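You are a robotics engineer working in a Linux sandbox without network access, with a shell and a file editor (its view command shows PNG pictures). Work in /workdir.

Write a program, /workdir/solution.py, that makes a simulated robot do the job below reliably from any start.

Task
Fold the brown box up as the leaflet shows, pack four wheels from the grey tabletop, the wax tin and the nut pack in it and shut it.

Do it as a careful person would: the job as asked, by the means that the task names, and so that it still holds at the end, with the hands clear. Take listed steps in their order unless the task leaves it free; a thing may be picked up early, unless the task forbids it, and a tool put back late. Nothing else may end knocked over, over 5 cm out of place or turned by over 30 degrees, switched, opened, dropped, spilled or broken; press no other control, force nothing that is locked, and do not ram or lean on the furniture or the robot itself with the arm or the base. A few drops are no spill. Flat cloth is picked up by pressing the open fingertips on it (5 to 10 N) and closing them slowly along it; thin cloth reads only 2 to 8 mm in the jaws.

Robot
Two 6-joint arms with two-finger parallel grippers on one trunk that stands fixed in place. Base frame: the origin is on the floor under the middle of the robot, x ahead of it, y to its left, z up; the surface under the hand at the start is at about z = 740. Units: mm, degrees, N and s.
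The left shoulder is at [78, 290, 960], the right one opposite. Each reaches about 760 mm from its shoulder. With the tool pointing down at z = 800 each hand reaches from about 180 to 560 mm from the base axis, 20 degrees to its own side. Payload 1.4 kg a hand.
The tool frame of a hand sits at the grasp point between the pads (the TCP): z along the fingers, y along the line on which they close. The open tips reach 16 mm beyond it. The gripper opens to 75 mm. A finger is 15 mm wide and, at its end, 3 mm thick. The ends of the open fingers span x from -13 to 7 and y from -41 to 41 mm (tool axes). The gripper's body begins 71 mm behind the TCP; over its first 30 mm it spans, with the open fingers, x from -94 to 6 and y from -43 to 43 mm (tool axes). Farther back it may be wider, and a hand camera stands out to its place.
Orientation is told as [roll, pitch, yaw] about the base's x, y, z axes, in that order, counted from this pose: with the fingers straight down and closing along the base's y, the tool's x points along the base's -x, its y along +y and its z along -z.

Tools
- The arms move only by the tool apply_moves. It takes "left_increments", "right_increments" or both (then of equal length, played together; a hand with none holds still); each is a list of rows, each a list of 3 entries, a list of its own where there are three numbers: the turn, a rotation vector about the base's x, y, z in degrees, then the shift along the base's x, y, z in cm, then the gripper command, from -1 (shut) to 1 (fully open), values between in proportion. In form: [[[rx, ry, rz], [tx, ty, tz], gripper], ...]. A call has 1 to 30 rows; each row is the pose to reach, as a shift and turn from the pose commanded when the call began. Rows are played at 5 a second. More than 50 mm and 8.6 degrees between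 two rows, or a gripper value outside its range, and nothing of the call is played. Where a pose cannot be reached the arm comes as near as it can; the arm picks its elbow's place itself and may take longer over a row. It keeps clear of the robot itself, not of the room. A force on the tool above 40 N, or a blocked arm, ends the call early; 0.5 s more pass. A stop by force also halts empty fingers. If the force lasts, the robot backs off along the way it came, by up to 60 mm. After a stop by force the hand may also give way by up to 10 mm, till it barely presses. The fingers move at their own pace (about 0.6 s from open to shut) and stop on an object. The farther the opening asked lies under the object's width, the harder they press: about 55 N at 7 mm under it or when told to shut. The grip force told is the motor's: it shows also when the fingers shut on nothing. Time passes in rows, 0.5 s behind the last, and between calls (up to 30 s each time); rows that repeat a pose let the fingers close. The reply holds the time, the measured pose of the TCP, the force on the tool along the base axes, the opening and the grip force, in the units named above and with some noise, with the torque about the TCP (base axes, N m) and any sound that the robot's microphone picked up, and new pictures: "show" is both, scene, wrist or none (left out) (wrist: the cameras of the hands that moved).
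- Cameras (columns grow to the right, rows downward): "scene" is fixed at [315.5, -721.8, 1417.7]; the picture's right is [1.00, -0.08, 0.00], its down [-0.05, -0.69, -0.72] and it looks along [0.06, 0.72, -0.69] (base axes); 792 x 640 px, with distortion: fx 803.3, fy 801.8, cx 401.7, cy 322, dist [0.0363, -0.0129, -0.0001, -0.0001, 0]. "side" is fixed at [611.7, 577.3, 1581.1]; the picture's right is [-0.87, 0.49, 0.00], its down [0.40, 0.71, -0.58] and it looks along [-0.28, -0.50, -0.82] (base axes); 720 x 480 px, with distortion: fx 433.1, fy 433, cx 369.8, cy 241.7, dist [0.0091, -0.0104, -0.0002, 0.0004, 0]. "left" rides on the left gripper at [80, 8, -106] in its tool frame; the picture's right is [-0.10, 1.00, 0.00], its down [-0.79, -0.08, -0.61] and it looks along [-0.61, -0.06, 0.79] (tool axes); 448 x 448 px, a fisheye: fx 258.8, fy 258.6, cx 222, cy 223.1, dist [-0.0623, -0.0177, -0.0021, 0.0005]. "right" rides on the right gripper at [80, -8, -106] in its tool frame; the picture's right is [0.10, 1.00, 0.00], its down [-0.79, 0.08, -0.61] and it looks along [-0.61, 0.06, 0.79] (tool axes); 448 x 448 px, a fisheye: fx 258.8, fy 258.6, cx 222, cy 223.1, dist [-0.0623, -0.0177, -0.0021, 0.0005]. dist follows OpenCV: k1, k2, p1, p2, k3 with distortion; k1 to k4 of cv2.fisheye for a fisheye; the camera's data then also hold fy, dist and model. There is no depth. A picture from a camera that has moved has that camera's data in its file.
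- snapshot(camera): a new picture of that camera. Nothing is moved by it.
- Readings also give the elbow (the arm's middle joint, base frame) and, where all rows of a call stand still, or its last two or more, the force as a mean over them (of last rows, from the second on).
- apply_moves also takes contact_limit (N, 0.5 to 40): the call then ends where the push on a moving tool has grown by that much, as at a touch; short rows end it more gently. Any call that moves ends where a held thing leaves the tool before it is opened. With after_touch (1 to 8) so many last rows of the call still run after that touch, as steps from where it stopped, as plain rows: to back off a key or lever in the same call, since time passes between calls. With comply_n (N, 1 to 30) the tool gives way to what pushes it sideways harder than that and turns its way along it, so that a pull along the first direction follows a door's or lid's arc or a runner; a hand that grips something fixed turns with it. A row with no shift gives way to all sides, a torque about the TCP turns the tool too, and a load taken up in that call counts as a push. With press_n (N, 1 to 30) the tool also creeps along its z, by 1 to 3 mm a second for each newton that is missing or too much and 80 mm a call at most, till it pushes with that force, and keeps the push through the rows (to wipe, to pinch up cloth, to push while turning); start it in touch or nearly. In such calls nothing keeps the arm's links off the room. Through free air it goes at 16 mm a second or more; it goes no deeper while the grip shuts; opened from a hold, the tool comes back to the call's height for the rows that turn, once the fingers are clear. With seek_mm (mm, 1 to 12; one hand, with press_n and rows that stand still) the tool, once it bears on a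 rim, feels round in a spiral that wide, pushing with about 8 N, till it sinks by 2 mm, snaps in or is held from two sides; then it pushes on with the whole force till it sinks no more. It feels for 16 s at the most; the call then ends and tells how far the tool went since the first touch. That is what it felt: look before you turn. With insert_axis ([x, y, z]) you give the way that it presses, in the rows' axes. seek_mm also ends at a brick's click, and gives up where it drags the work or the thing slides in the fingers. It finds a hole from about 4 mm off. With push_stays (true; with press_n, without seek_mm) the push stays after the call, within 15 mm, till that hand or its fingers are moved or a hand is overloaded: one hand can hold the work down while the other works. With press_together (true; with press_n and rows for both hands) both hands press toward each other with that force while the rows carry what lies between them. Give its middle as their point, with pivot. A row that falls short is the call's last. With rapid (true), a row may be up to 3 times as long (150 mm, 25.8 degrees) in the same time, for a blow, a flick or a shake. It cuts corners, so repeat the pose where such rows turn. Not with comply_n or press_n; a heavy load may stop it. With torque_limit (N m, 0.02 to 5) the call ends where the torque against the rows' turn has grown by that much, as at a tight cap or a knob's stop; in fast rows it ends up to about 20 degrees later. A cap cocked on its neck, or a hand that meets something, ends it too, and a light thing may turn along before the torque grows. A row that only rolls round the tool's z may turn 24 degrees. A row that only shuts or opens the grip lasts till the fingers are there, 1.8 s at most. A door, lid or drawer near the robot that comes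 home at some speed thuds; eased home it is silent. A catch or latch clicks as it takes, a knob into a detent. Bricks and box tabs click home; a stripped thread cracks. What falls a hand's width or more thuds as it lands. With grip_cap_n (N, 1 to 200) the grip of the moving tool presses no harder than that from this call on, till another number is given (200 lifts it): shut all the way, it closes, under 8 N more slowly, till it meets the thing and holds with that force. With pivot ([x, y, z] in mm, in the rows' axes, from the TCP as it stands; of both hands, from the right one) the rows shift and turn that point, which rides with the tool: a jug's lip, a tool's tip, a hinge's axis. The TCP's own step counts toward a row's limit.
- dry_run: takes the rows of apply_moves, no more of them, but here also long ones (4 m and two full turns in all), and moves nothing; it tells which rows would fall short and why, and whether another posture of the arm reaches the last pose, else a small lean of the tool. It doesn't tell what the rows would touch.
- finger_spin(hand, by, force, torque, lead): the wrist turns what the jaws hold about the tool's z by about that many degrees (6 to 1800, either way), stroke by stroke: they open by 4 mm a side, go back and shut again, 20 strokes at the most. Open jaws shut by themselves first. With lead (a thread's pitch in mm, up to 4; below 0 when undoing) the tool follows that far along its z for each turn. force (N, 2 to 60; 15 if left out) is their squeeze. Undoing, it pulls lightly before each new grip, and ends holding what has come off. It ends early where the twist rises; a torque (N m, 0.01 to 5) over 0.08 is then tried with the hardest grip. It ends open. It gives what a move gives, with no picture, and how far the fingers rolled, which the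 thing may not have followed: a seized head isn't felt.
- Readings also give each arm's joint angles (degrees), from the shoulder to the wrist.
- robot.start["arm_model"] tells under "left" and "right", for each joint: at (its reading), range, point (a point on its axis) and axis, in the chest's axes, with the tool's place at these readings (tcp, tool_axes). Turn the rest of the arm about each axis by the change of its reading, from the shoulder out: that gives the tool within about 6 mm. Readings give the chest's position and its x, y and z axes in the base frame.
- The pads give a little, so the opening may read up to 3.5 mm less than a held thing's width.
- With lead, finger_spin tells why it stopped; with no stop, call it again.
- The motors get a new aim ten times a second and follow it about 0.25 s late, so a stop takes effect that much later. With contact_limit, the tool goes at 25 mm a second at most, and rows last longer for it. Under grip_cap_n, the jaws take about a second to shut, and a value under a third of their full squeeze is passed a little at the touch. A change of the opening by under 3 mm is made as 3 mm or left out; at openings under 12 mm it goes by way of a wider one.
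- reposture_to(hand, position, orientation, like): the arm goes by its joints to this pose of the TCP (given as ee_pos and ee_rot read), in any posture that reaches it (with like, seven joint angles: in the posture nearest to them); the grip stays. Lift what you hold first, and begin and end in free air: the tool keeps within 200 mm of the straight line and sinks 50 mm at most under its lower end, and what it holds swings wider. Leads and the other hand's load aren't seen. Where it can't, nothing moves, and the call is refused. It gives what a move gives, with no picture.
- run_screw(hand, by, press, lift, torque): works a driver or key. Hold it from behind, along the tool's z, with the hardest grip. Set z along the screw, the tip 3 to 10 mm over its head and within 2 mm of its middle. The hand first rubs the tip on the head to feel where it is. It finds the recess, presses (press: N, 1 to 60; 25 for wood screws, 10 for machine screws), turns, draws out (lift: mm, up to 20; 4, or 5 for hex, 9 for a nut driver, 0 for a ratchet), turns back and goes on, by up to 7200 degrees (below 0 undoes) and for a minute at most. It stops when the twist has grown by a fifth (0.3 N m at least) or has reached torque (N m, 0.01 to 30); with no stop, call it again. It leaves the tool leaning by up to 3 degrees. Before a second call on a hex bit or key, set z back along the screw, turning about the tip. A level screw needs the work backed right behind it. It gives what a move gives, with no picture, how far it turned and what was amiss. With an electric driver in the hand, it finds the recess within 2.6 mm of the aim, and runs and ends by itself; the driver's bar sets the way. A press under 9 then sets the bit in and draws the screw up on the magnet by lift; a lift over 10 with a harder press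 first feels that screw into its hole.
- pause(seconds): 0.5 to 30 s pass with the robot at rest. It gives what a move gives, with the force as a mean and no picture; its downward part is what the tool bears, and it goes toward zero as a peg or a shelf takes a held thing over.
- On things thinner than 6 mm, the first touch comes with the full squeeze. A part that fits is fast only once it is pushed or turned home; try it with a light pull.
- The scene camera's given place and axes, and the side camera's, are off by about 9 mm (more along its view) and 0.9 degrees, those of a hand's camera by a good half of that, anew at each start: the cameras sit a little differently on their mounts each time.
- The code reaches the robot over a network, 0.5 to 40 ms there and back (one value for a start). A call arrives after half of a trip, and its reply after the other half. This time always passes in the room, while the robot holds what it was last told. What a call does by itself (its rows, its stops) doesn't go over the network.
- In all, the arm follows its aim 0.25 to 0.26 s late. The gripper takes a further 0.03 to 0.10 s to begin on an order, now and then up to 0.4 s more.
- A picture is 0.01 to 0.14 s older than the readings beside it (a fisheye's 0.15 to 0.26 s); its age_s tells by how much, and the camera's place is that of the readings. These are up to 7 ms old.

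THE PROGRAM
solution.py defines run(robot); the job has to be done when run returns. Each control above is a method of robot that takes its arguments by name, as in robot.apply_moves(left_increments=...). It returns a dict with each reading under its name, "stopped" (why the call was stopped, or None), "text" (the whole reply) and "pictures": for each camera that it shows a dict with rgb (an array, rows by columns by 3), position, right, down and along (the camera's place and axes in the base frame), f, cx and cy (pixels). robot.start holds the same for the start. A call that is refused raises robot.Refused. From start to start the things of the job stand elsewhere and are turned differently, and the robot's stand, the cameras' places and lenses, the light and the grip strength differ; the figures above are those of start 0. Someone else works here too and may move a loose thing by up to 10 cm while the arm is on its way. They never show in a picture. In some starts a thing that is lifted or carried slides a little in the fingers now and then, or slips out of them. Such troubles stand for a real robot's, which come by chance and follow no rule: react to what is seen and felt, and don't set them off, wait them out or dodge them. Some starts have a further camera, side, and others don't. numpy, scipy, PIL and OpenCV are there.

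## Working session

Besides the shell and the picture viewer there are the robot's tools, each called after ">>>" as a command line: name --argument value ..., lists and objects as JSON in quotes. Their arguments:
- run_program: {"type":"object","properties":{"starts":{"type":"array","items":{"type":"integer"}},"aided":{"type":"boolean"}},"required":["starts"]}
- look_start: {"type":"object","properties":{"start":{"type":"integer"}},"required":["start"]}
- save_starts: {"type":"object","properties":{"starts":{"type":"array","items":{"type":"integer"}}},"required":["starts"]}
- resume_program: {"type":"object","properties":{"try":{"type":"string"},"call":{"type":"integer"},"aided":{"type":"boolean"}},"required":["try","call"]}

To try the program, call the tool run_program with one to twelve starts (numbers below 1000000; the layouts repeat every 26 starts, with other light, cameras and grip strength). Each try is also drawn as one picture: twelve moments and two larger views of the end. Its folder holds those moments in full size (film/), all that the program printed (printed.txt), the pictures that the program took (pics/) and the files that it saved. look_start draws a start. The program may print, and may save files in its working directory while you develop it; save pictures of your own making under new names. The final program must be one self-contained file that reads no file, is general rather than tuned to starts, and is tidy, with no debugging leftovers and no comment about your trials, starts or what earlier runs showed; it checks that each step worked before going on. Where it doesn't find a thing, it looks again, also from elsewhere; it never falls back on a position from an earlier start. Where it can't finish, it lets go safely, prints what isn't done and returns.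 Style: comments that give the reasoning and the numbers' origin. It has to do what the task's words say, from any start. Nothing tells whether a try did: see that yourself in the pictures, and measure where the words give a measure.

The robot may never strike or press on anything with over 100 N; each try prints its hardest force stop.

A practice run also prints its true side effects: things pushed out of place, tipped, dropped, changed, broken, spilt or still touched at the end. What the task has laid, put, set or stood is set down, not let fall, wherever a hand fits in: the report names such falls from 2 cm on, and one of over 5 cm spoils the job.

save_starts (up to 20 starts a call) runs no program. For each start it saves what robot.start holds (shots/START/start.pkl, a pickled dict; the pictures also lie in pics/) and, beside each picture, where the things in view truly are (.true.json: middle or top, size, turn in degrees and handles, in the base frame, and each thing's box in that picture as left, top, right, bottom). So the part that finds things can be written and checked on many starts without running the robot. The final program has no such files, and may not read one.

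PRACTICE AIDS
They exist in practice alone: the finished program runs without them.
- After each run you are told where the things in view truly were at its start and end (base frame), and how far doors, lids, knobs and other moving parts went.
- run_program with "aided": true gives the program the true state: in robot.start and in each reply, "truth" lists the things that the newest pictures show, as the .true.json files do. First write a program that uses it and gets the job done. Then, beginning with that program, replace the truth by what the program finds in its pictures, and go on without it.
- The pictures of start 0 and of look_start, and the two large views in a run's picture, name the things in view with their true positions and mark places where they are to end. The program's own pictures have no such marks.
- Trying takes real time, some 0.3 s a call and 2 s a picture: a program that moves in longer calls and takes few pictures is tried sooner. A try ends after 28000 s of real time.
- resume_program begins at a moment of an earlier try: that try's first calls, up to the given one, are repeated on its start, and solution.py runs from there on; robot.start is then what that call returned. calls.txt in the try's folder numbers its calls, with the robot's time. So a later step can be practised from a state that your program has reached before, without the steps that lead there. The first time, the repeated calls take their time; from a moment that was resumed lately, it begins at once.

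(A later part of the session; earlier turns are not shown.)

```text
truly, parts that move: brown box left front ear turns from 90 (shut) to 0 (open) degrees: -0 at the start, -0 to -0 on the way, 0 at the end; brown box left side turns from 90 (shut) to 0 (open) degrees: 0 at the start, 0 to 0.3 on the way, 0.2 at the end; brown box left back ear turns from 90 (shut) to 0 (open) degrees: 0 at the start, 0 to 1.5 on the way, 1.3 at the end; brown box front wall turns from 90 (shut) to 0 (open) degrees: -0 at the start, -0 to 0.1 on the way, -0 at the end; brown box wall top turns from 90 (shut) to 0 (open) degrees: -0 at the start, -0 to -0 on the way, -0 at the end; brown box inner wall turns from 90 (shut) to 0 (open) degrees: -0 at the start, -0 to -0 on the way, -0 at the end; brown box back wall turns from 90 (shut) to 0 (open) degrees: -0 at the start, -0 to 1.6 on the way, -0 at the end; brown box right front ear turns from 90 (shut) to 0 (open) degrees: -0 at the start, -0 to -0 on the way, -0 at the end
^^^
  File "solution.py", line 1895, in spy
    return track(views,*aa,**kk)
  File "solution.py", line 641, in track
    if creases in RESTING_SHAPES:
       ^^^^^^^^^^^^^^^^^^^^^^^^^
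TypeError: unhashable type: 'list'

FAILED fold the right side up

start 35: the program ran to its end; ended at 235 s after 117 calls; force stops 0; side effects: none; picture: runs/058_start35/film.png
truly, at the start (base frame, mm): brown box middle [359.0, -108.0, 741.0], turned -114.0 degrees; wheel middle [587.0, 22.0, 754.0], turned -83.0 degrees; brown box inside top [361.0, -109.0, 743.0], turned -114.0 degrees; wheel middle [390.0, 258.0, 754.0], turned -83.0 degrees; wheel middle [395.0, 110.0, 754.0], turned -98.0 degrees; wheel middle [506.0, 192.0, 754.0], turned -45.0 degrees; wax tin middle [314.0, -350.0, 753.0], turned 40.0 degrees; nut pack middle [491.0, -391.0, 751.0], turned 65.0 degrees; brown box left front ear middle [317.0, 60.0, 741.0], turned to -0.0 degrees (shut 90.0, open 0.0); brown box right side middle [303.0, -232.0, 741.0], turned to 0.0 degrees (shut 90.0, open 0.0); brown box right back ear middle [400.0, -276.0, 741.0], turned to 0.0 degrees (shut 90.0, open 0.0); brown box left side middle [415.0, 16.0, 741.0], turned to 0.0 degrees (shut 90.0, open 0.0); brown box back wall middle [456.0, -152.0, 741.0], turned to -0.0 degrees (shut 90.0, open 0.0); brown box right front ear middle [205.0, -188.0, 741.0], turned to -0.0 degrees (shut 90.0, open 0.0); brown box front wall middle [262.0, -65.0, 741.0], turned to -0.0 degrees (shut 90.0, open 0.0); brown box wall top middle [237.0, -53.0, 741.0], turned to -0.0 degrees (shut 90.0, open 0.0)
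truly, at the end (base frame, mm): brown box middle [417.0, -65.0, 742.0], turned -114.0 degrees; wheel middle [291.0, 240.0, 754.0], turned -128.0 degrees; brown box inside top [419.0, -65.0, 743.0], turned -114.0 degrees; wheel middle [411.0, 362.0, 754.0], turned -46.0 degrees; wheel middle [305.0, 339.0, 754.0], turned -39.0 degrees; wheel middle [390.0, 258.0, 754.0], turned -83.0 degrees; wax tin middle [349.0, -402.0, 753.0], turned 48.0 degrees; nut pack middle [446.0, -401.0, 751.0], turned 75.0 degrees; brown box left front ear middle [374.0, 103.0, 742.0], turned to 0.0 degrees (shut 90.0, open 0.0); brown box right side middle [365.0, -183.0, 758.0], turned to 43.0 degrees (shut 90.0, open 0.0); brown box right back ear middle [462.0, -223.0, 761.0], turned to 8.8 degrees (shut 90.0, open 0.0); brown box right front ear middle [267.0, -139.0, 758.0], turned to -0.0 degrees (shut 90.0, open 0.0); brown box inner wall middle [270.0, 1.0, 742.0], turned to -0.0 degrees (shut 90.0, open 0.0); brown box wall top middle [295.0, -10.0, 742.0], turned to -0.0 degrees (shut 90.0, open 0.0); brown box left side middle [473.0, 60.0, 742.0], turned to 0.5 degrees (shut 90.0, open 0.0); brown box front wall middle [320.0, -22.0, 742.0], turned to 0.0 degrees (shut 90.0, open 0.0)
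truly, parts that move: brown box left front ear turns from 90 (shut) to 0 (open) degrees: -0 at the start, -0 to -0 on the way, 0 at the end; brown box right side turns from 90 (shut) to 0 (open) degrees: 0 at the start, 0 to 83.5 on the way, 43 at the end; brown box right back ear turns from 90 (shut) to 0 (open) degrees: 0 at the start, 0 to 49.3 on the way, 8.8 at the end; brown box left side turns from 90 (shut) to 0 (open) degrees: 0 at the start, 0 to 0.5 on the way, 0.5 at the end; brown box back wall turns from 90 (shut) to 0 (open) degrees: -0 at the start, -0 to 0.2 on the way, -0 at the end; brown box right front ear turns from 90 (shut) to 0 (open) degrees: -0 at the start, -0 to -0 on the way, -0 at the end; brown box front wall turns from 90 (shut) to 0 (open) degrees: -0 at the start, -0 to -0 on the way, 0 at the end; brown box wall top turns from 90 (shut) to 0 (open) degrees: -0 at the start, -0 to -0 on the way, -0 at the end
^^^
  File "solution.py", line 1895, in spy
    return track(views,*aa,**kk)
  File "solution.py", line 641, in track
    if creases in RESTING_SHAPES:
       ^^^^^^^^^^^^^^^^^^^^^^^^^
TypeError: unhashable type: 'list'

FAILED fold the right side up

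start 39: the program ran to its end; ended at 219 s after 104 calls; force stops 0; side effects: none; picture: runs/058_start39/film.png
truly, at the start (base frame, mm): brown box middle [401.0, -60.0, 741.0], turned -107.0 degrees; wheel middle [578.0, 245.0, 754.0], turned -51.0 degrees; brown box inside top [403.0, -61.0, 743.0], turned -107.0 degrees; wheel middle [479.0, 235.0, 754.0], turned -101.0 degrees; wheel middle [563.0, 141.0, 754.0], turned -56.0 degrees; wheel middle [463.0, 153.0, 754.0], turned -89.0 degrees; wax tin middle [531.0, -391.0, 753.0], turned -110.0 degrees; nut pack middle [640.0, -337.0, 751.0], turned 19.0 degrees; brown box left front ear middle [339.0, 102.0, 741.0], turned to -0.0 degrees (shut 90.0, open 0.0); brown box left side middle [442.0, 70.0, 741.0], turned to 0.0 degrees (shut 90.0, open 0.0); brown box right front ear middle [259.0, -158.0, 741.0], turned to -0.0 degrees (shut 90.0, open 0.0); brown box right side middle [361.0, -190.0, 741.0], turned to 0.0 degrees (shut 90.0, open 0.0); brown box front wall middle [300.0, -29.0, 741.0], turned to -0.0 degrees (shut 90.0, open 0.0); brown box wall top middle [273.0, -20.0, 741.0], turned to -0.0 degrees (shut 90.0, open 0.0); brown box inner wall middle [247.0, -12.0, 741.0], turned to -0.0 degrees (shut 90.0, open 0.0); brown box left back ear middle [543.0, 38.0, 741.0], turned to 0.0 degrees (shut 90.0, open 0.0)
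truly, at the end (base frame, mm): brown box middle [402.0, -58.0, 741.0], turned -107.0 degrees; wheel middle [381.0, 227.0, 754.0], turned -89.0 degrees; brown box inside top [403.0, -58.0, 743.0], turned -107.0 degrees; wheel middle [419.0, 305.0, 754.0], turned -48.0 degrees; wheel middle [356.0, 384.0, 754.0], turned -58.0 degrees; wheel middle [479.0, 235.0, 754.0], turned -101.0 degrees; wax tin middle [414.0, -421.0, 753.0], turned -117.0 degrees; nut pack middle [350.0, -501.0, 751.0], turned 58.0 degrees; brown box left front ear middle [338.0, 104.0, 742.0], turned to 0.0 degrees (shut 90.0, open 0.0); brown box left side middle [441.0, 73.0, 742.0], turned to 0.1 degrees (shut 90.0, open 0.0); brown box right side middle [364.0, -181.0, 759.0], turned to 46.1 degrees (shut 90.0, open 0.0); brown box inner wall middle [247.0, -11.0, 742.0], turned to -0.0 degrees (shut 90.0, open 0.0); brown box right front ear middle [262.0, -149.0, 759.0], turned to 0.0 degrees (shut 90.0, open 0.0); brown box wall top middle [273.0, -19.0, 742.0], turned to -0.0 degrees (shut 90.0, open 0.0); brown box front wall middle [300.0, -27.0, 742.0], turned to 0.0 degrees (shut 90.0, open 0.0); brown box right back ear middle [466.0, -209.0, 762.0], turned to 8.6 degrees (shut 90.0, open 0.0)
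truly, parts that move: brown box left front ear turns from 90 (shut) to 0 (open) degrees: -0 at the start, -0 to -0 on the way, 0 at the end; brown box left side turns from 90 (shut) to 0 (open) degrees: 0 at the start, 0 to 0.1 on the way, 0.1 at the end; brown box right front ear turns from 90 (shut) to 0 (open) degrees: -0 at the start, -0 to -0 on the way, 0 at the end; brown box right side turns from 90 (shut) to 0 (open) degrees: 0 at the start, 0 to 88.5 on the way, 46.1 at the end; brown box front wall turns from 90 (shut) to 0 (open) degrees: -0 at the start, -0 to -0 on the way, 0 at the end; brown box wall top turns from 90 (shut) to 0 (open) degrees: -0 at the start, -0 to -0 on the way, -0 at the end; brown box inner wall turns from 90 (shut) to 0 (open) degrees: -0 at the start, -0 to -0 on the way, -0 at the end; brown box left back ear turns from 90 (shut) to 0 (open) degrees: 0 at the start, 0 to 0 on the way, 0 at the end
^^^
  File "solution.py", line 1895, in spy
    return track(views,*aa,**kk)
  File "solution.py", line 641, in track
    if creases in RESTING_SHAPES:
       ^^^^^^^^^^^^^^^^^^^^^^^^^
TypeError: unhashable type: 'list'

FAILED fold the right side up

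start 40: the program ran to its end; ended at 220 s after 105 calls; force stops 0; side effects: none; picture: runs/058_start40/film.png
truly, at the start (base frame, mm): brown box middle [385.0, -47.0, 741.0], turned -87.0 degrees; wheel middle [429.0, 190.0, 754.0], turned -25.0 degrees; brown box inside top [387.0, -47.0, 743.0], turned -87.0 degrees; wheel middle [419.0, 325.0, 754.0], turned -67.0 degrees; wheel middle [323.0, 283.0, 754.0], turned -86.0 degrees; wheel middle [254.0, 176.0, 754.0], turned -104.0 degrees; wax tin middle [265.0, -263.0, 753.0], turned -103.0 degrees; nut pack middle [306.0, -368.0, 751.0], turned -23.0 degrees; brown box left front ear middle [270.0, 82.0, 741.0], turned to -0.0 degrees (shut 90.0, open 0.0); brown box left side middle [377.0, 89.0, 741.0], turned to 0.0 degrees (shut 90.0, open 0.0); brown box right front ear middle [285.0, -189.0, 741.0], turned to -0.0 degrees (shut 90.0, open 0.0); brown box front wall middle [279.0, -53.0, 741.0], turned to -0.0 degrees (shut 90.0, open 0.0); brown box wall top middle [251.0, -55.0, 741.0], turned to -0.0 degrees (shut 90.0, open 0.0); brown box right side middle [393.0, -183.0, 741.0], turned to 0.0 degrees (shut 90.0, open 0.0); brown box inner wall middle [224.0, -56.0, 741.0], turned to -0.0 degrees (shut 90.0, open 0.0); brown box left back ear middle [483.0, 94.0, 741.0], turned to 0.0 degrees (shut 90.0, open 0.0)
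truly, at the end (base frame, mm): brown box middle [356.0, -43.0, 742.0], turned -87.0 degrees; wheel middle [438.0, 243.0, 754.0], turned -29.0 degrees; brown box inside top [358.0, -43.0, 743.0], turned -87.0 degrees; wheel middle [278.0, 368.0, 754.0], turned 15.0 degrees; wheel middle [323.0, 283.0, 754.0], turned -86.0 degrees; wax tin middle [387.0, -404.0, 753.0], turned 179.0 degrees; nut pack middle [326.0, -483.0, 751.0], turned -124.0 degrees; wheel middle [419.0, 325.0, 754.0], turned -67.0 degrees; brown box left front ear middle [241.0, 87.0, 742.0], turned to 0.0 degrees (shut 90.0, open 0.0); brown box left side middle [348.0, 93.0, 742.0], turned to 0.3 degrees (shut 90.0, open 0.0); brown box right front ear middle [256.0, -178.0, 759.0], turned to -0.0 degrees (shut 90.0, open 0.0); brown box right side middle [363.0, -172.0, 759.0], turned to 44.9 degrees (shut 90.0, open 0.0); brown box left back ear middle [454.0, 99.0, 742.0], turned to 0.9 degrees (shut 90.0, open 0.0); brown box right back ear middle [468.0, -163.0, 761.0], turned to 7.8 degrees (shut 90.0, open 0.0); brown box front wall middle [250.0, -49.0, 742.0], turned to 0.0 degrees (shut 90.0, open 0.0); brown box wall top middle [222.0, -50.0, 742.0], turned to 0.0 degrees (shut 90.0, open 0.0)
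truly, parts that move: brown box left front ear turns from 90 (shut) to 0 (open) degrees: -0 at the start, -0 to -0 on the way, 0 at the end; brown box left side turns from 90 (shut) to 0 (open) degrees: 0 at the start, 0 to 0.3 on the way, 0.3 at the end; brown box right front ear turns from 90 (shut) to 0 (open) degrees: -0 at the start, -0 to -0 on the way, -0 at the end; brown box front wall turns from 90 (shut) to 0 (open) degrees: -0 at the start, -0 to 0.1 on the way, 0 at the end; brown box wall top turns from 90 (shut) to 0 (open) degrees: -0 at the start, -0 to -0 on the way, 0 at the end; brown box right side turns from 90 (shut) to 0 (open) degrees: 0 at the start, 0 to 86 on the way, 44.9 at the end; brown box inner wall turns from 90 (shut) to 0 (open) degrees: -0 at the start, -0 to -0 on the way, -0 at the end; brown box left back ear turns from 90 (shut) to 0 (open) degrees: 0 at the start, 0 to 0.9 on the way, 0.9 at the end
^^^
  File "solution.py", line 1895, in spy
    return track(views,*aa,**kk)
  File "solution.py", line 641, in track
    if creases in RESTING_SHAPES:
       ^^^^^^^^^^^^^^^^^^^^^^^^^
TypeError: unhashable type: 'list'

FAILED fold the right side up

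start 42: the program ran to its end; ended at 214 s after 104 calls; force stops 0; side effects: none; picture: runs/058_start42/film.png
truly, at the start (base frame, mm): brown box middle [301.0, -27.0, 741.0], turned -107.0 degrees; wheel middle [356.0, 201.0, 754.0], turned -101.0 degrees; brown box inside top [303.0, -27.0, 743.0], turned -107.0 degrees; wheel middle [463.0, 333.0, 754.0], turned -37.0 degrees; wheel middle [458.0, 186.0, 754.0], turned -50.0 degrees; wheel middle [347.0, 301.0, 754.0], turned -54.0 degrees; wax tin middle [410.0, -340.0, 753.0], turned -79.0 degrees; nut pack middle [493.0, -322.0, 751.0], turned -51.0 degrees; brown box back wall middle [403.0, -57.0, 741.0], turned to -0.0 degrees (shut 90.0, open 0.0); brown box right side middle [262.0, -157.0, 741.0], turned to 0.0 degrees (shut 90.0, open 0.0); brown box right back ear middle [364.0, -187.0, 741.0], turned to 0.0 degrees (shut 90.0, open 0.0); brown box front wall middle [199.0, 3.0, 741.0], turned to -0.0 degrees (shut 90.0, open 0.0); brown box right front ear middle [159.0, -127.0, 741.0], turned to -0.0 degrees (shut 90.0, open 0.0); brown box lid middle [500.0, -86.0, 741.0], turned to 0.0 degrees (shut 90.0, open 0.0); brown box wall top middle [172.0, 11.0, 741.0], turned to -0.0 degrees (shut 90.0, open 0.0); brown box left side middle [340.0, 104.0, 741.0], turned to 0.0 degrees (shut 90.0, open 0.0)
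truly, at the end (base frame, mm): brown box middle [398.0, -27.0, 742.0], turned -108.0 degrees; wheel middle [362.0, 395.0, 754.0], turned -62.0 degrees; brown box inside top [400.0, -28.0, 743.0], turned -108.0 degrees; wheel middle [458.0, 235.0, 754.0], turned -38.0 degrees; wheel middle [347.0, 301.0, 754.0], turned -54.0 degrees; wax tin middle [407.0, -409.0, 753.0], turned -87.0 degrees; nut pack middle [365.0, -490.0, 751.0], turned -123.0 degrees; wheel middle [463.0, 333.0, 754.0], turned -37.0 degrees; brown box left front ear middle [338.0, 135.0, 742.0], turned to 0.0 degrees (shut 90.0, open 0.0); brown box left side middle [440.0, 102.0, 742.0], turned to 0.2 degrees (shut 90.0, open 0.0); brown box inner wall middle [245.0, 23.0, 742.0], turned to 0.0 degrees (shut 90.0, open 0.0); brown box wall top middle [271.0, 14.0, 742.0], turned to 0.0 degrees (shut 90.0, open 0.0); brown box front wall middle [297.0, 6.0, 742.0], turned to 0.0 degrees (shut 90.0, open 0.0); brown box right side middle [359.0, -149.0, 759.0], turned to 46.3 degrees (shut 90.0, open 0.0); brown box right back ear middle [460.0, -179.0, 762.0], turned to 7.3 degrees (shut 90.0, open 0.0); brown box right front ear middle [256.0, -116.0, 759.0], turned to -0.0 degrees (shut 90.0, open 0.0)
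truly, parts that move: brown box back wall turns from 90 (shut) to 0 (open) degrees: -0 at the start, -0 to 0.6 on the way, -0 at the end; brown box right side turns from 90 (shut) to 0 (open) degrees: 0 at the start, 0 to 88.7 on the way, 46.3 at the end; brown box right back ear turns from 90 (shut) to 0 (open) degrees: 0 at the start, -1.1 to 46.5 on the way, 7.3 at the end; brown box front wall turns from 90 (shut) to 0 (open) degrees: -0 at the start, -0 to 0.1 on the way, 0 at the end; brown box right front ear turns from 90 (shut) to 0 (open) degrees: -0 at the start, -0 to -0 on the way, -0 at the end; brown box lid turns from 90 (shut) to 0 (open) degrees: 0 at the start, 0 to 0 on the way, 0 at the end; brown box wall top turns from 90 (shut) to 0 (open) degrees: -0 at the start, -0 to -0 on the way, 0 at the end; brown box left side turns from 90 (shut) to 0 (open) degrees: 0 at the start, 0 to 0.2 on the way, 0.2 at the end
^^^
  File "solution.py", line 1895, in spy
    return track(views,*aa,**kk)
  File "solution.py", line 641, in track
    if creases in RESTING_SHAPES:
       ^^^^^^^^^^^^^^^^^^^^^^^^^
TypeError: unhashable type: 'list'

FAILED fold the right side up

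start 43: the program ran to its end; ended at 213 s after 104 calls; force stops 0; side effects: none; picture: runs/058_start43/film.png
truly, at the start (base frame, mm): brown box middle [313.0, -52.0, 741.0], turned -94.0 degrees; wheel middle [466.0, 158.0, 754.0], turned -65.0 degrees; brown box inside top [314.0, -52.0, 743.0], turned -94.0 degrees; wheel middle [347.0, 165.0, 754.0], turned -89.0 degrees; wheel middle [471.0, 325.0, 754.0], turned -57.0 degrees; wheel middle [368.0, 261.0, 754.0], turned -99.0 degrees; wax tin middle [321.0, -308.0, 753.0], turned 71.0 degrees; nut pack middle [429.0, -270.0, 751.0], turned 140.0 degrees; brown box right side middle [304.0, -188.0, 741.0], turned to 0.0 degrees (shut 90.0, open 0.0); brown box left side middle [321.0, 84.0, 741.0], turned to 0.0 degrees (shut 90.0, open 0.0); brown box right front ear middle [197.0, -181.0, 741.0], turned to -0.0 degrees (shut 90.0, open 0.0); brown box right back ear middle [410.0, -195.0, 741.0], turned to 0.0 degrees (shut 90.0, open 0.0); brown box front wall middle [207.0, -46.0, 741.0], turned to -0.0 degrees (shut 90.0, open 0.0); brown box back wall middle [419.0, -59.0, 741.0], turned to -0.0 degrees (shut 90.0, open 0.0); brown box left back ear middle [427.0, 77.0, 741.0], turned to 0.0 degrees (shut 90.0, open 0.0); brown box wall top middle [179.0, -44.0, 741.0], turned to -0.0 degrees (shut 90.0, open 0.0)
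truly, at the end (base frame, mm): brown box middle [377.0, -32.0, 742.0], turned -95.0 degrees; wheel middle [451.0, 237.0, 754.0], turned -54.0 degrees; brown box inside top [378.0, -32.0, 743.0], turned -95.0 degrees; wheel middle [291.0, 321.0, 754.0], turned -20.0 degrees; wheel middle [471.0, 325.0, 754.0], turned -57.0 degrees; wheel middle [368.0, 261.0, 754.0], turned -99.0 degrees; wax tin middle [340.0, -409.0, 753.0], turned 69.0 degrees; nut pack middle [435.0, -406.0, 751.0], turned -106.0 degrees; brown box left front ear middle [280.0, 112.0, 742.0], turned to 0.0 degrees (shut 90.0, open 0.0); brown box left side middle [388.0, 103.0, 742.0], turned to 0.2 degrees (shut 90.0, open 0.0); brown box right front ear middle [260.0, -152.0, 759.0], turned to 0.0 degrees (shut 90.0, open 0.0); brown box right side middle [367.0, -160.0, 759.0], turned to 46.5 degrees (shut 90.0, open 0.0); brown box left back ear middle [493.0, 95.0, 742.0], turned to 0.6 degrees (shut 90.0, open 0.0); brown box front wall middle [271.0, -24.0, 742.0], turned to 0.1 degrees (shut 90.0, open 0.0); brown box wall top middle [243.0, -22.0, 742.0], turned to 0.0 degrees (shut 90.0, open 0.0); brown box inner wall middle [216.0, -20.0, 742.0], turned to 0.0 degrees (shut 90.0, open 0.0)
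truly, parts that move: brown box right side turns from 90 (shut) to 0 (open) degrees: 0 at the start, 0 to 89.2 on the way, 46.5 at the end; brown box left side turns from 90 (shut) to 0 (open) degrees: 0 at the start, 0 to 0.2 on the way, 0.2 at the end; brown box right front ear turns from 90 (shut) to 0 (open) degrees: -0 at the start, -0 to -0 on the way, 0 at the end; brown box right back ear turns from 90 (shut) to 0 (open) degrees: 0 at the start, -0.8 to 48.4 on the way, 7.8 at the end; brown box front wall turns from 90 (shut) to 0 (open) degrees: -0 at the start, -0 to 0.1 on the way, 0.1 at the end; brown box back wall turns from 90 (shut) to 0 (open) degrees: -0 at the start, -0 to 0.5 on the way, -0 at the end; brown box left back ear turns from 90 (shut) to 0 (open) degrees: 0 at the start, 0 to 0.6 on the way, 0.6 at the end; brown box wall top turns from 90 (shut) to 0 (open) degrees: -0 at the start, -0 to -0 on the way, 0 at the end
^^^
  File "solution.py", line 1895, in spy
    return track(views,*aa,**kk)
  File "solution.py", line 641, in track
    if creases in RESTING_SHAPES:
       ^^^^^^^^^^^^^^^^^^^^^^^^^
TypeError: unhashable type: 'list'

FAILED fold the right side up

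start 44: the program ran to its end; ended at 199 s after 94 calls; force stops 0; side effects: none; picture: runs/058_start44/film.png
truly, at the start (base frame, mm): brown box middle [318.0, -8.0, 741.0], turned -89.0 degrees; wheel middle [461.0, 366.0, 754.0], turned -66.0 degrees; brown box inside top [320.0, -8.0, 743.0], turned -89.0 degrees; wheel middle [317.0, 309.0, 754.0], turned -54.0 degrees; wheel middle [265.0, 203.0, 754.0], turned -77.0 degrees; wheel middle [468.0, 241.0, 754.0], turned -55.0 degrees; wax tin middle [308.0, -276.0, 753.0], turned 166.0 degrees; nut pack middle [397.0, -317.0, 751.0], turned 1.0 degrees; brown box front wall middle [212.0, -10.0, 741.0], turned to -0.0 degrees (shut 90.0, open 0.0); brown box right side middle [321.0, -144.0, 741.0], turned to 0.0 degrees (shut 90.0, open 0.0); brown box right front ear middle [214.0, -146.0, 741.0], turned to -0.0 degrees (shut 90.0, open 0.0); brown box wall top middle [184.0, -11.0, 741.0], turned to -0.0 degrees (shut 90.0, open 0.0); brown box inner wall middle [156.0, -11.0, 741.0], turned to -0.0 degrees (shut 90.0, open 0.0); brown box back wall middle [424.0, -5.0, 741.0], turned to -0.0 degrees (shut 90.0, open 0.0); brown box right back ear middle [427.0, -141.0, 741.0], turned to 0.0 degrees (shut 90.0, open 0.0); brown box left side middle [315.0, 129.0, 741.0], turned to 0.0 degrees (shut 90.0, open 0.0)
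truly, at the end (base frame, mm): brown box middle [346.0, -22.0, 741.0], turned -89.0 degrees; wheel middle [276.0, 412.0, 754.0], turned 37.0 degrees; brown box inside top [348.0, -22.0, 743.0], turned -89.0 degrees; wheel middle [317.0, 309.0, 754.0], turned -54.0 degrees; wheel middle [468.0, 241.0, 754.0], turned -55.0 degrees; wax tin middle [341.0, -453.0, 753.0], turned 94.0 degrees; nut pack middle [397.0, -391.0, 751.0], turned 73.0 degrees; wheel middle [461.0, 366.0, 754.0], turned -66.0 degrees; brown box left front ear middle [237.0, 112.0, 742.0], turned to 0.1 degrees (shut 90.0, open 0.0); brown box left side middle [345.0, 114.0, 742.0], turned to 0.2 degrees (shut 90.0, open 0.0); brown box right front ear middle [241.0, -153.0, 759.0], turned to -0.0 degrees (shut 90.0, open 0.0); brown box right side middle [348.0, -151.0, 759.0], turned to 45.4 degrees (shut 90.0, open 0.0); brown box left back ear middle [450.0, 115.0, 742.0], turned to 0.3 degrees (shut 90.0, open 0.0); brown box right back ear middle [454.0, -147.0, 762.0], turned to 8.0 degrees (shut 90.0, open 0.0); brown box front wall middle [240.0, -24.0, 742.0], turned to 0.1 degrees (shut 90.0, open 0.0); brown box wall top middle [212.0, -24.0, 742.0], turned to 0.0 degrees (shut 90.0, open 0.0)
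truly, parts that move: brown box front wall turns from 90 (shut) to 0 (open) degrees: -0 at the start, -0 to 0.1 on the way, 0.1 at the end; brown box right side turns from 90 (shut) to 0 (open) degrees: 0 at the start, 0 to 87 on the way, 45.4 at the end; brown box right front ear turns from 90 (shut) to 0 (open) degrees: -0 at the start, -0 to -0 on the way, -0 at the end; brown box wall top turns from 90 (shut) to 0 (open) degrees: -0 at the start, -0 to -0 on the way, 0 at the end; brown box inner wall turns from 90 (shut) to 0 (open) degrees: -0 at the start, -0 to -0 on the way, 0 at the end; brown box back wall turns from 90 (shut) to 0 (open) degrees: -0 at the start, -0 to 0.1 on the way, 0 at the end; brown box right back ear turns from 90 (shut) to 0 (open) degrees: 0 at the start, 0 to 44.8 on the way, 8 at the end; brown box left side turns from 90 (shut) to 0 (open) degrees: 0 at the start, 0 to 0.2 on the way, 0.2 at the end
^^^
  File "solution.py", line 1895, in spy
    return track(views,*aa,**kk)
  File "solution.py", line 641, in track
    if creases in RESTING_SHAPES:
       ^^^^^^^^^^^^^^^^^^^^^^^^^
TypeError: unhashable type: 'list'

FAILED fold the right side up

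start 45: the program ran to its end; ended at 168 s after 80 calls; force stops 0; side effects: none; picture: runs/058_start45/film.png
truly, at the start (base frame, mm): brown box middle [355.0, 39.0, 741.0], turned -84.0 degrees; wheel middle [410.0, 240.0, 754.0], turned -90.0 degrees; brown box inside top [357.0, 40.0, 743.0], turned -84.0 degrees; wheel middle [515.0, 245.0, 754.0], turned -56.0 degrees; wheel middle [451.0, 399.0, 754.0], turned -44.0 degrees; wheel middle [323.0, 308.0, 754.0], turned -81.0 degrees; wax tin middle [368.0, -288.0, 753.0], turned 16.0 degrees; nut pack middle [428.0, -179.0, 751.0], turned 158.0 degrees; brown box right front ear middle [263.0, -108.0, 741.0], turned to -0.0 degrees (shut 90.0, open 0.0); brown box front wall middle [249.0, 28.0, 741.0], turned to -0.0 degrees (shut 90.0, open 0.0); brown box wall top middle [222.0, 25.0, 741.0], turned to -0.0 degrees (shut 90.0, open 0.0); brown box right side middle [370.0, -96.0, 741.0], turned to 0.0 degrees (shut 90.0, open 0.0); brown box inner wall middle [194.0, 22.0, 741.0], turned to -0.0 degrees (shut 90.0, open 0.0); brown box right back ear middle [475.0, -84.0, 741.0], turned to 0.0 degrees (shut 90.0, open 0.0); brown box back wall middle [460.0, 51.0, 741.0], turned to -0.0 degrees (shut 90.0, open 0.0); brown box left front ear middle [233.0, 163.0, 741.0], turned to -0.0 degrees (shut 90.0, open 0.0)
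truly, at the end (base frame, mm): brown box middle [371.0, -23.0, 742.0], turned -84.0 degrees; wheel middle [410.0, 240.0, 754.0], turned -90.0 degrees; brown box inside top [372.0, -23.0, 743.0], turned -84.0 degrees; wheel middle [515.0, 245.0, 754.0], turned -56.0 degrees; wheel middle [451.0, 399.0, 754.0], turned -44.0 degrees; wheel middle [323.0, 308.0, 754.0], turned -81.0 degrees; wax tin middle [377.0, -407.0, 753.0], turned -5.0 degrees; nut pack middle [453.0, -463.0, 751.0], turned -114.0 degrees; brown box left side middle [357.0, 112.0, 742.0], turned to 0.5 degrees (shut 90.0, open 0.0); brown box left front ear middle [250.0, 101.0, 742.0], turned to 0.0 degrees (shut 90.0, open 0.0); brown box left back ear middle [462.0, 123.0, 742.0], turned to 0.5 degrees (shut 90.0, open 0.0); brown box right front ear middle [277.0, -162.0, 759.0], turned to -0.0 degrees (shut 90.0, open 0.0); brown box right side middle [384.0, -151.0, 759.0], turned to 46.1 degrees (shut 90.0, open 0.0); brown box front wall middle [265.0, -34.0, 742.0], turned to 0.0 degrees (shut 90.0, open 0.0); brown box wall top middle [237.0, -37.0, 742.0], turned to -0.0 degrees (shut 90.0, open 0.0); brown box inner wall middle [210.0, -40.0, 742.0], turned to -0.0 degrees (shut 90.0, open 0.0)
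truly, parts that move: brown box right front ear turns from 90 (shut) to 0 (open) degrees: -0 at the start, -0 to -0 on the way, -0 at the end; brown box front wall turns from 90 (shut) to 0 (open) degrees: -0 at the start, -0 to -0 on the way, 0 at the end; brown box wall top turns from 90 (shut) to 0 (open) degrees: -0 at the start, -0 to -0 on the way, -0 at the end; brown box right side turns from 90 (shut) to 0 (open) degrees: 0 at the start, 0 to 88.6 on the way, 46.1 at the end; brown box inner wall turns from 90 (shut) to 0 (open) degrees: -0 at the start, -0 to -0 on the way, -0 at the end; brown box right back ear turns from 90 (shut) to 0 (open) degrees: 0 at the start, -0.9 to 45.3 on the way, 7.5 at the end; brown box back wall turns from 90 (shut) to 0 (open) degrees: -0 at the start, -0 to 0.5 on the way, -0 at the end; brown box left front ear turns from 90 (shut) to 0 (open) degrees: -0 at the start, -0 to -0 on the way, 0 at the end
^^^
  File "solution.py", line 1895, in spy
    return track(views,*aa,**kk)
  File "solution.py", line 641, in track
    if creases in RESTING_SHAPES:
       ^^^^^^^^^^^^^^^^^^^^^^^^^
TypeError: unhashable type: 'list'

FAILED fold the right side up

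start 46: the program ran to its end; ended at 214 s after 103 calls; force stops 0; side effects: none; picture: runs/058_start46/film.png
truly, at the start (base frame, mm): brown box middle [399.0, -23.0, 741.0], turned -107.0 degrees; wheel middle [542.0, 283.0, 754.0], turned -27.0 degrees; brown box inside top [401.0, -23.0, 743.0], turned -107.0 degrees; wheel middle [550.0, 170.0, 754.0], turned -78.0 degrees; wheel middle [374.0, 299.0, 754.0], turned -40.0 degrees; wheel middle [442.0, 192.0, 754.0], turned -123.0 degrees; wax tin middle [620.0, -297.0, 753.0], turned -27.0 degrees; nut pack middle [481.0, -293.0, 751.0], turned 40.0 degrees; brown box right front ear middle [257.0, -122.0, 741.0], turned to -0.0 degrees (shut 90.0, open 0.0); brown box front wall middle [297.0, 8.0, 741.0], turned to -0.0 degrees (shut 90.0, open 0.0); brown box right side middle [360.0, -153.0, 741.0], turned to 0.0 degrees (shut 90.0, open 0.0); brown box wall top middle [271.0, 16.0, 741.0], turned to -0.0 degrees (shut 90.0, open 0.0); brown box inner wall middle [244.0, 24.0, 741.0], turned to -0.0 degrees (shut 90.0, open 0.0); brown box right back ear middle [461.0, -183.0, 741.0], turned to 0.0 degrees (shut 90.0, open 0.0); brown box back wall middle [501.0, -53.0, 741.0], turned to -0.0 degrees (shut 90.0, open 0.0); brown box left front ear middle [336.0, 139.0, 741.0], turned to -0.0 degrees (shut 90.0, open 0.0)
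truly, at the end (base frame, mm): brown box middle [400.0, -18.0, 742.0], turned -106.0 degrees; wheel middle [453.0, 246.0, 754.0], turned -112.0 degrees; brown box inside top [402.0, -19.0, 743.0], turned -106.0 degrees; wheel middle [409.0, 383.0, 754.0], turned -75.0 degrees; wheel middle [309.0, 364.0, 754.0], turned 7.0 degrees; wheel middle [374.0, 299.0, 754.0], turned -40.0 degrees; wax tin middle [413.0, -474.0, 753.0], turned -58.0 degrees; nut pack middle [449.0, -394.0, 751.0], turned 74.0 degrees; brown box left front ear middle [333.0, 142.0, 742.0], turned to 0.0 degrees (shut 90.0, open 0.0); brown box left side middle [437.0, 113.0, 742.0], turned to 0.2 degrees (shut 90.0, open 0.0); brown box inner wall middle [245.0, 25.0, 742.0], turned to -0.0 degrees (shut 90.0, open 0.0); brown box wall top middle [271.0, 18.0, 742.0], turned to -0.0 degrees (shut 90.0, open 0.0); brown box right side middle [365.0, -144.0, 758.0], turned to 41.4 degrees (shut 90.0, open 0.0); brown box front wall middle [298.0, 10.0, 742.0], turned to 0.1 degrees (shut 90.0, open 0.0); brown box right back ear middle [467.0, -170.0, 760.0], turned to 6.5 degrees (shut 90.0, open 0.0); brown box right front ear middle [261.0, -114.0, 758.0], turned to 0.0 degrees (shut 90.0, open 0.0)
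truly, parts that move: brown box right front ear turns from 90 (shut) to 0 (open) degrees: -0 at the start, -0 to -0 on the way, 0 at the end; brown box front wall turns from 90 (shut) to 0 (open) degrees: -0 at the start, -0 to 0.1 on the way, 0.1 at the end; brown box right side turns from 90 (shut) to 0 (open) degrees: 0 at the start, 0 to 80.1 on the way, 41.4 at the end; brown box wall top turns from 90 (shut) to 0 (open) degrees: -0 at the start, -0 to -0 on the way, -0 at the end; brown box inner wall turns from 90 (shut) to 0 (open) degrees: -0 at the start, -0 to -0 on the way, -0 at the end; brown box right back ear turns from 90 (shut) to 0 (open) degrees: 0 at the start, -1.8 to 47 on the way, 6.5 at the end; brown box back wall turns from 90 (shut) to 0 (open) degrees: -0 at the start, -0 to 0.8 on the way, -0 at the end; brown box left front ear turns from 90 (shut) to 0 (open) degrees: -0 at the start, -0 to -0 on the way, 0 at the end
^^^
  File "solution.py", line 1895, in spy
    return track(views,*aa,**kk)
  File "solution.py", line 641, in track
    if creases in RESTING_SHAPES:
       ^^^^^^^^^^^^^^^^^^^^^^^^^
TypeError: unhashable type: 'list'

FAILED fold the right side up

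start 47: the program ran to its end; ended at 214 s after 104 calls; force stops 0; side effects: none; picture: runs/058_start47/film.png
truly, at the start (base frame, mm): brown box middle [349.0, -30.0, 741.0], turned -107.0 degrees; wheel middle [311.0, 316.0, 754.0], turned -52.0 degrees; brown box inside top [351.0, -31.0, 743.0], turned -107.0 degrees; wheel middle [325.0, 192.0, 754.0], turned -105.0 degrees; wheel middle [415.0, 195.0, 754.0], turned -56.0 degrees; wheel middle [410.0, 334.0, 754.0], turned -71.0 degrees; wax tin middle [259.0, -272.0, 753.0], turned -85.0 degrees; nut pack middle [457.0, -285.0, 751.0], turned -147.0 degrees; brown box front wall middle [248.0, 2.0, 741.0], turned to -0.0 degrees (shut 90.0, open 0.0); brown box wall top middle [221.0, 10.0, 741.0], turned to -0.0 degrees (shut 90.0, open 0.0); brown box right front ear middle [206.0, -128.0, 741.0], turned to -0.0 degrees (shut 90.0, open 0.0); brown box right side middle [309.0, -160.0, 741.0], turned to 0.0 degrees (shut 90.0, open 0.0); brown box inner wall middle [195.0, 18.0, 741.0], turned to -0.0 degrees (shut 90.0, open 0.0); brown box back wall middle [451.0, -62.0, 741.0], turned to -0.0 degrees (shut 90.0, open 0.0); brown box right back ear middle [409.0, -192.0, 741.0], turned to 0.0 degrees (shut 90.0, open 0.0); brown box left front ear middle [288.0, 132.0, 741.0], turned to -0.0 degrees (shut 90.0, open 0.0)
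truly, at the end (base frame, mm): brown box middle [403.0, -32.0, 742.0], turned -109.0 degrees; wheel middle [339.0, 403.0, 754.0], turned -67.0 degrees; brown box inside top [405.0, -33.0, 743.0], turned -109.0 degrees; wheel middle [421.0, 243.0, 754.0], turned -45.0 degrees; wheel middle [311.0, 316.0, 754.0], turned -52.0 degrees; wheel middle [410.0, 334.0, 754.0], turned -71.0 degrees; wax tin middle [329.0, -400.0, 753.0], turned -176.0 degrees; nut pack middle [431.0, -396.0, 751.0], turned -106.0 degrees; brown box left front ear middle [346.0, 131.0, 742.0], turned to 0.0 degrees (shut 90.0, open 0.0); brown box inner wall middle [250.0, 20.0, 742.0], turned to 0.0 degrees (shut 90.0, open 0.0); brown box wall top middle [276.0, 11.0, 742.0], turned to 0.0 degrees (shut 90.0, open 0.0); brown box left side middle [447.0, 97.0, 742.0], turned to 0.3 degrees (shut 90.0, open 0.0); brown box right side middle [361.0, -154.0, 758.0], turned to 43.2 degrees (shut 90.0, open 0.0); brown box front wall middle [303.0, 2.0, 742.0], turned to 0.0 degrees (shut 90.0, open 0.0); brown box right back ear middle [462.0, -186.0, 761.0], turned to 8.0 degrees (shut 90.0, open 0.0); brown box right front ear middle [260.0, -120.0, 758.0], turned to -0.0 degrees (shut 90.0, open 0.0)
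truly, parts that move: brown box front wall turns from 90 (shut) to 0 (open) degrees: -0 at the start, -0 to -0 on the way, 0 at the end; brown box wall top turns from 90 (shut) to 0 (open) degrees: -0 at the start, -0 to -0 on the way, 0 at the end; brown box right front ear turns from 90 (shut) to 0 (open) degrees: -0 at the start, -0 to -0 on the way, -0 at the end; brown box right side turns from 90 (shut) to 0 (open) degrees: 0 at the start, 0 to 83.3 on the way, 43.2 at the end; brown box inner wall turns from 90 (shut) to 0 (open) degrees: -0 at the start, -0 to -0 on the way, 0 at the end; brown box back wall turns from 90 (shut) to 0 (open) degrees: -0 at the start, -0 to 0.3 on the way, -0 at the end; brown box right back ear turns from 90 (shut) to 0 (open) degrees: 0 at the start, -0.6 to 49.5 on the way, 8 at the end; brown box left front ear turns from 90 (shut) to 0 (open) degrees: -0 at the start, -0 to -0 on the way, 0 at the end
^^^
  File "solution.py", line 1895, in spy
    return track(views,*aa,**kk)
  File "solution.py", line 641, in track
    if creases in RESTING_SHAPES:
       ^^^^^^^^^^^^^^^^^^^^^^^^^
TypeError: unhashable type: 'list'

FAILED fold the right side up
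```

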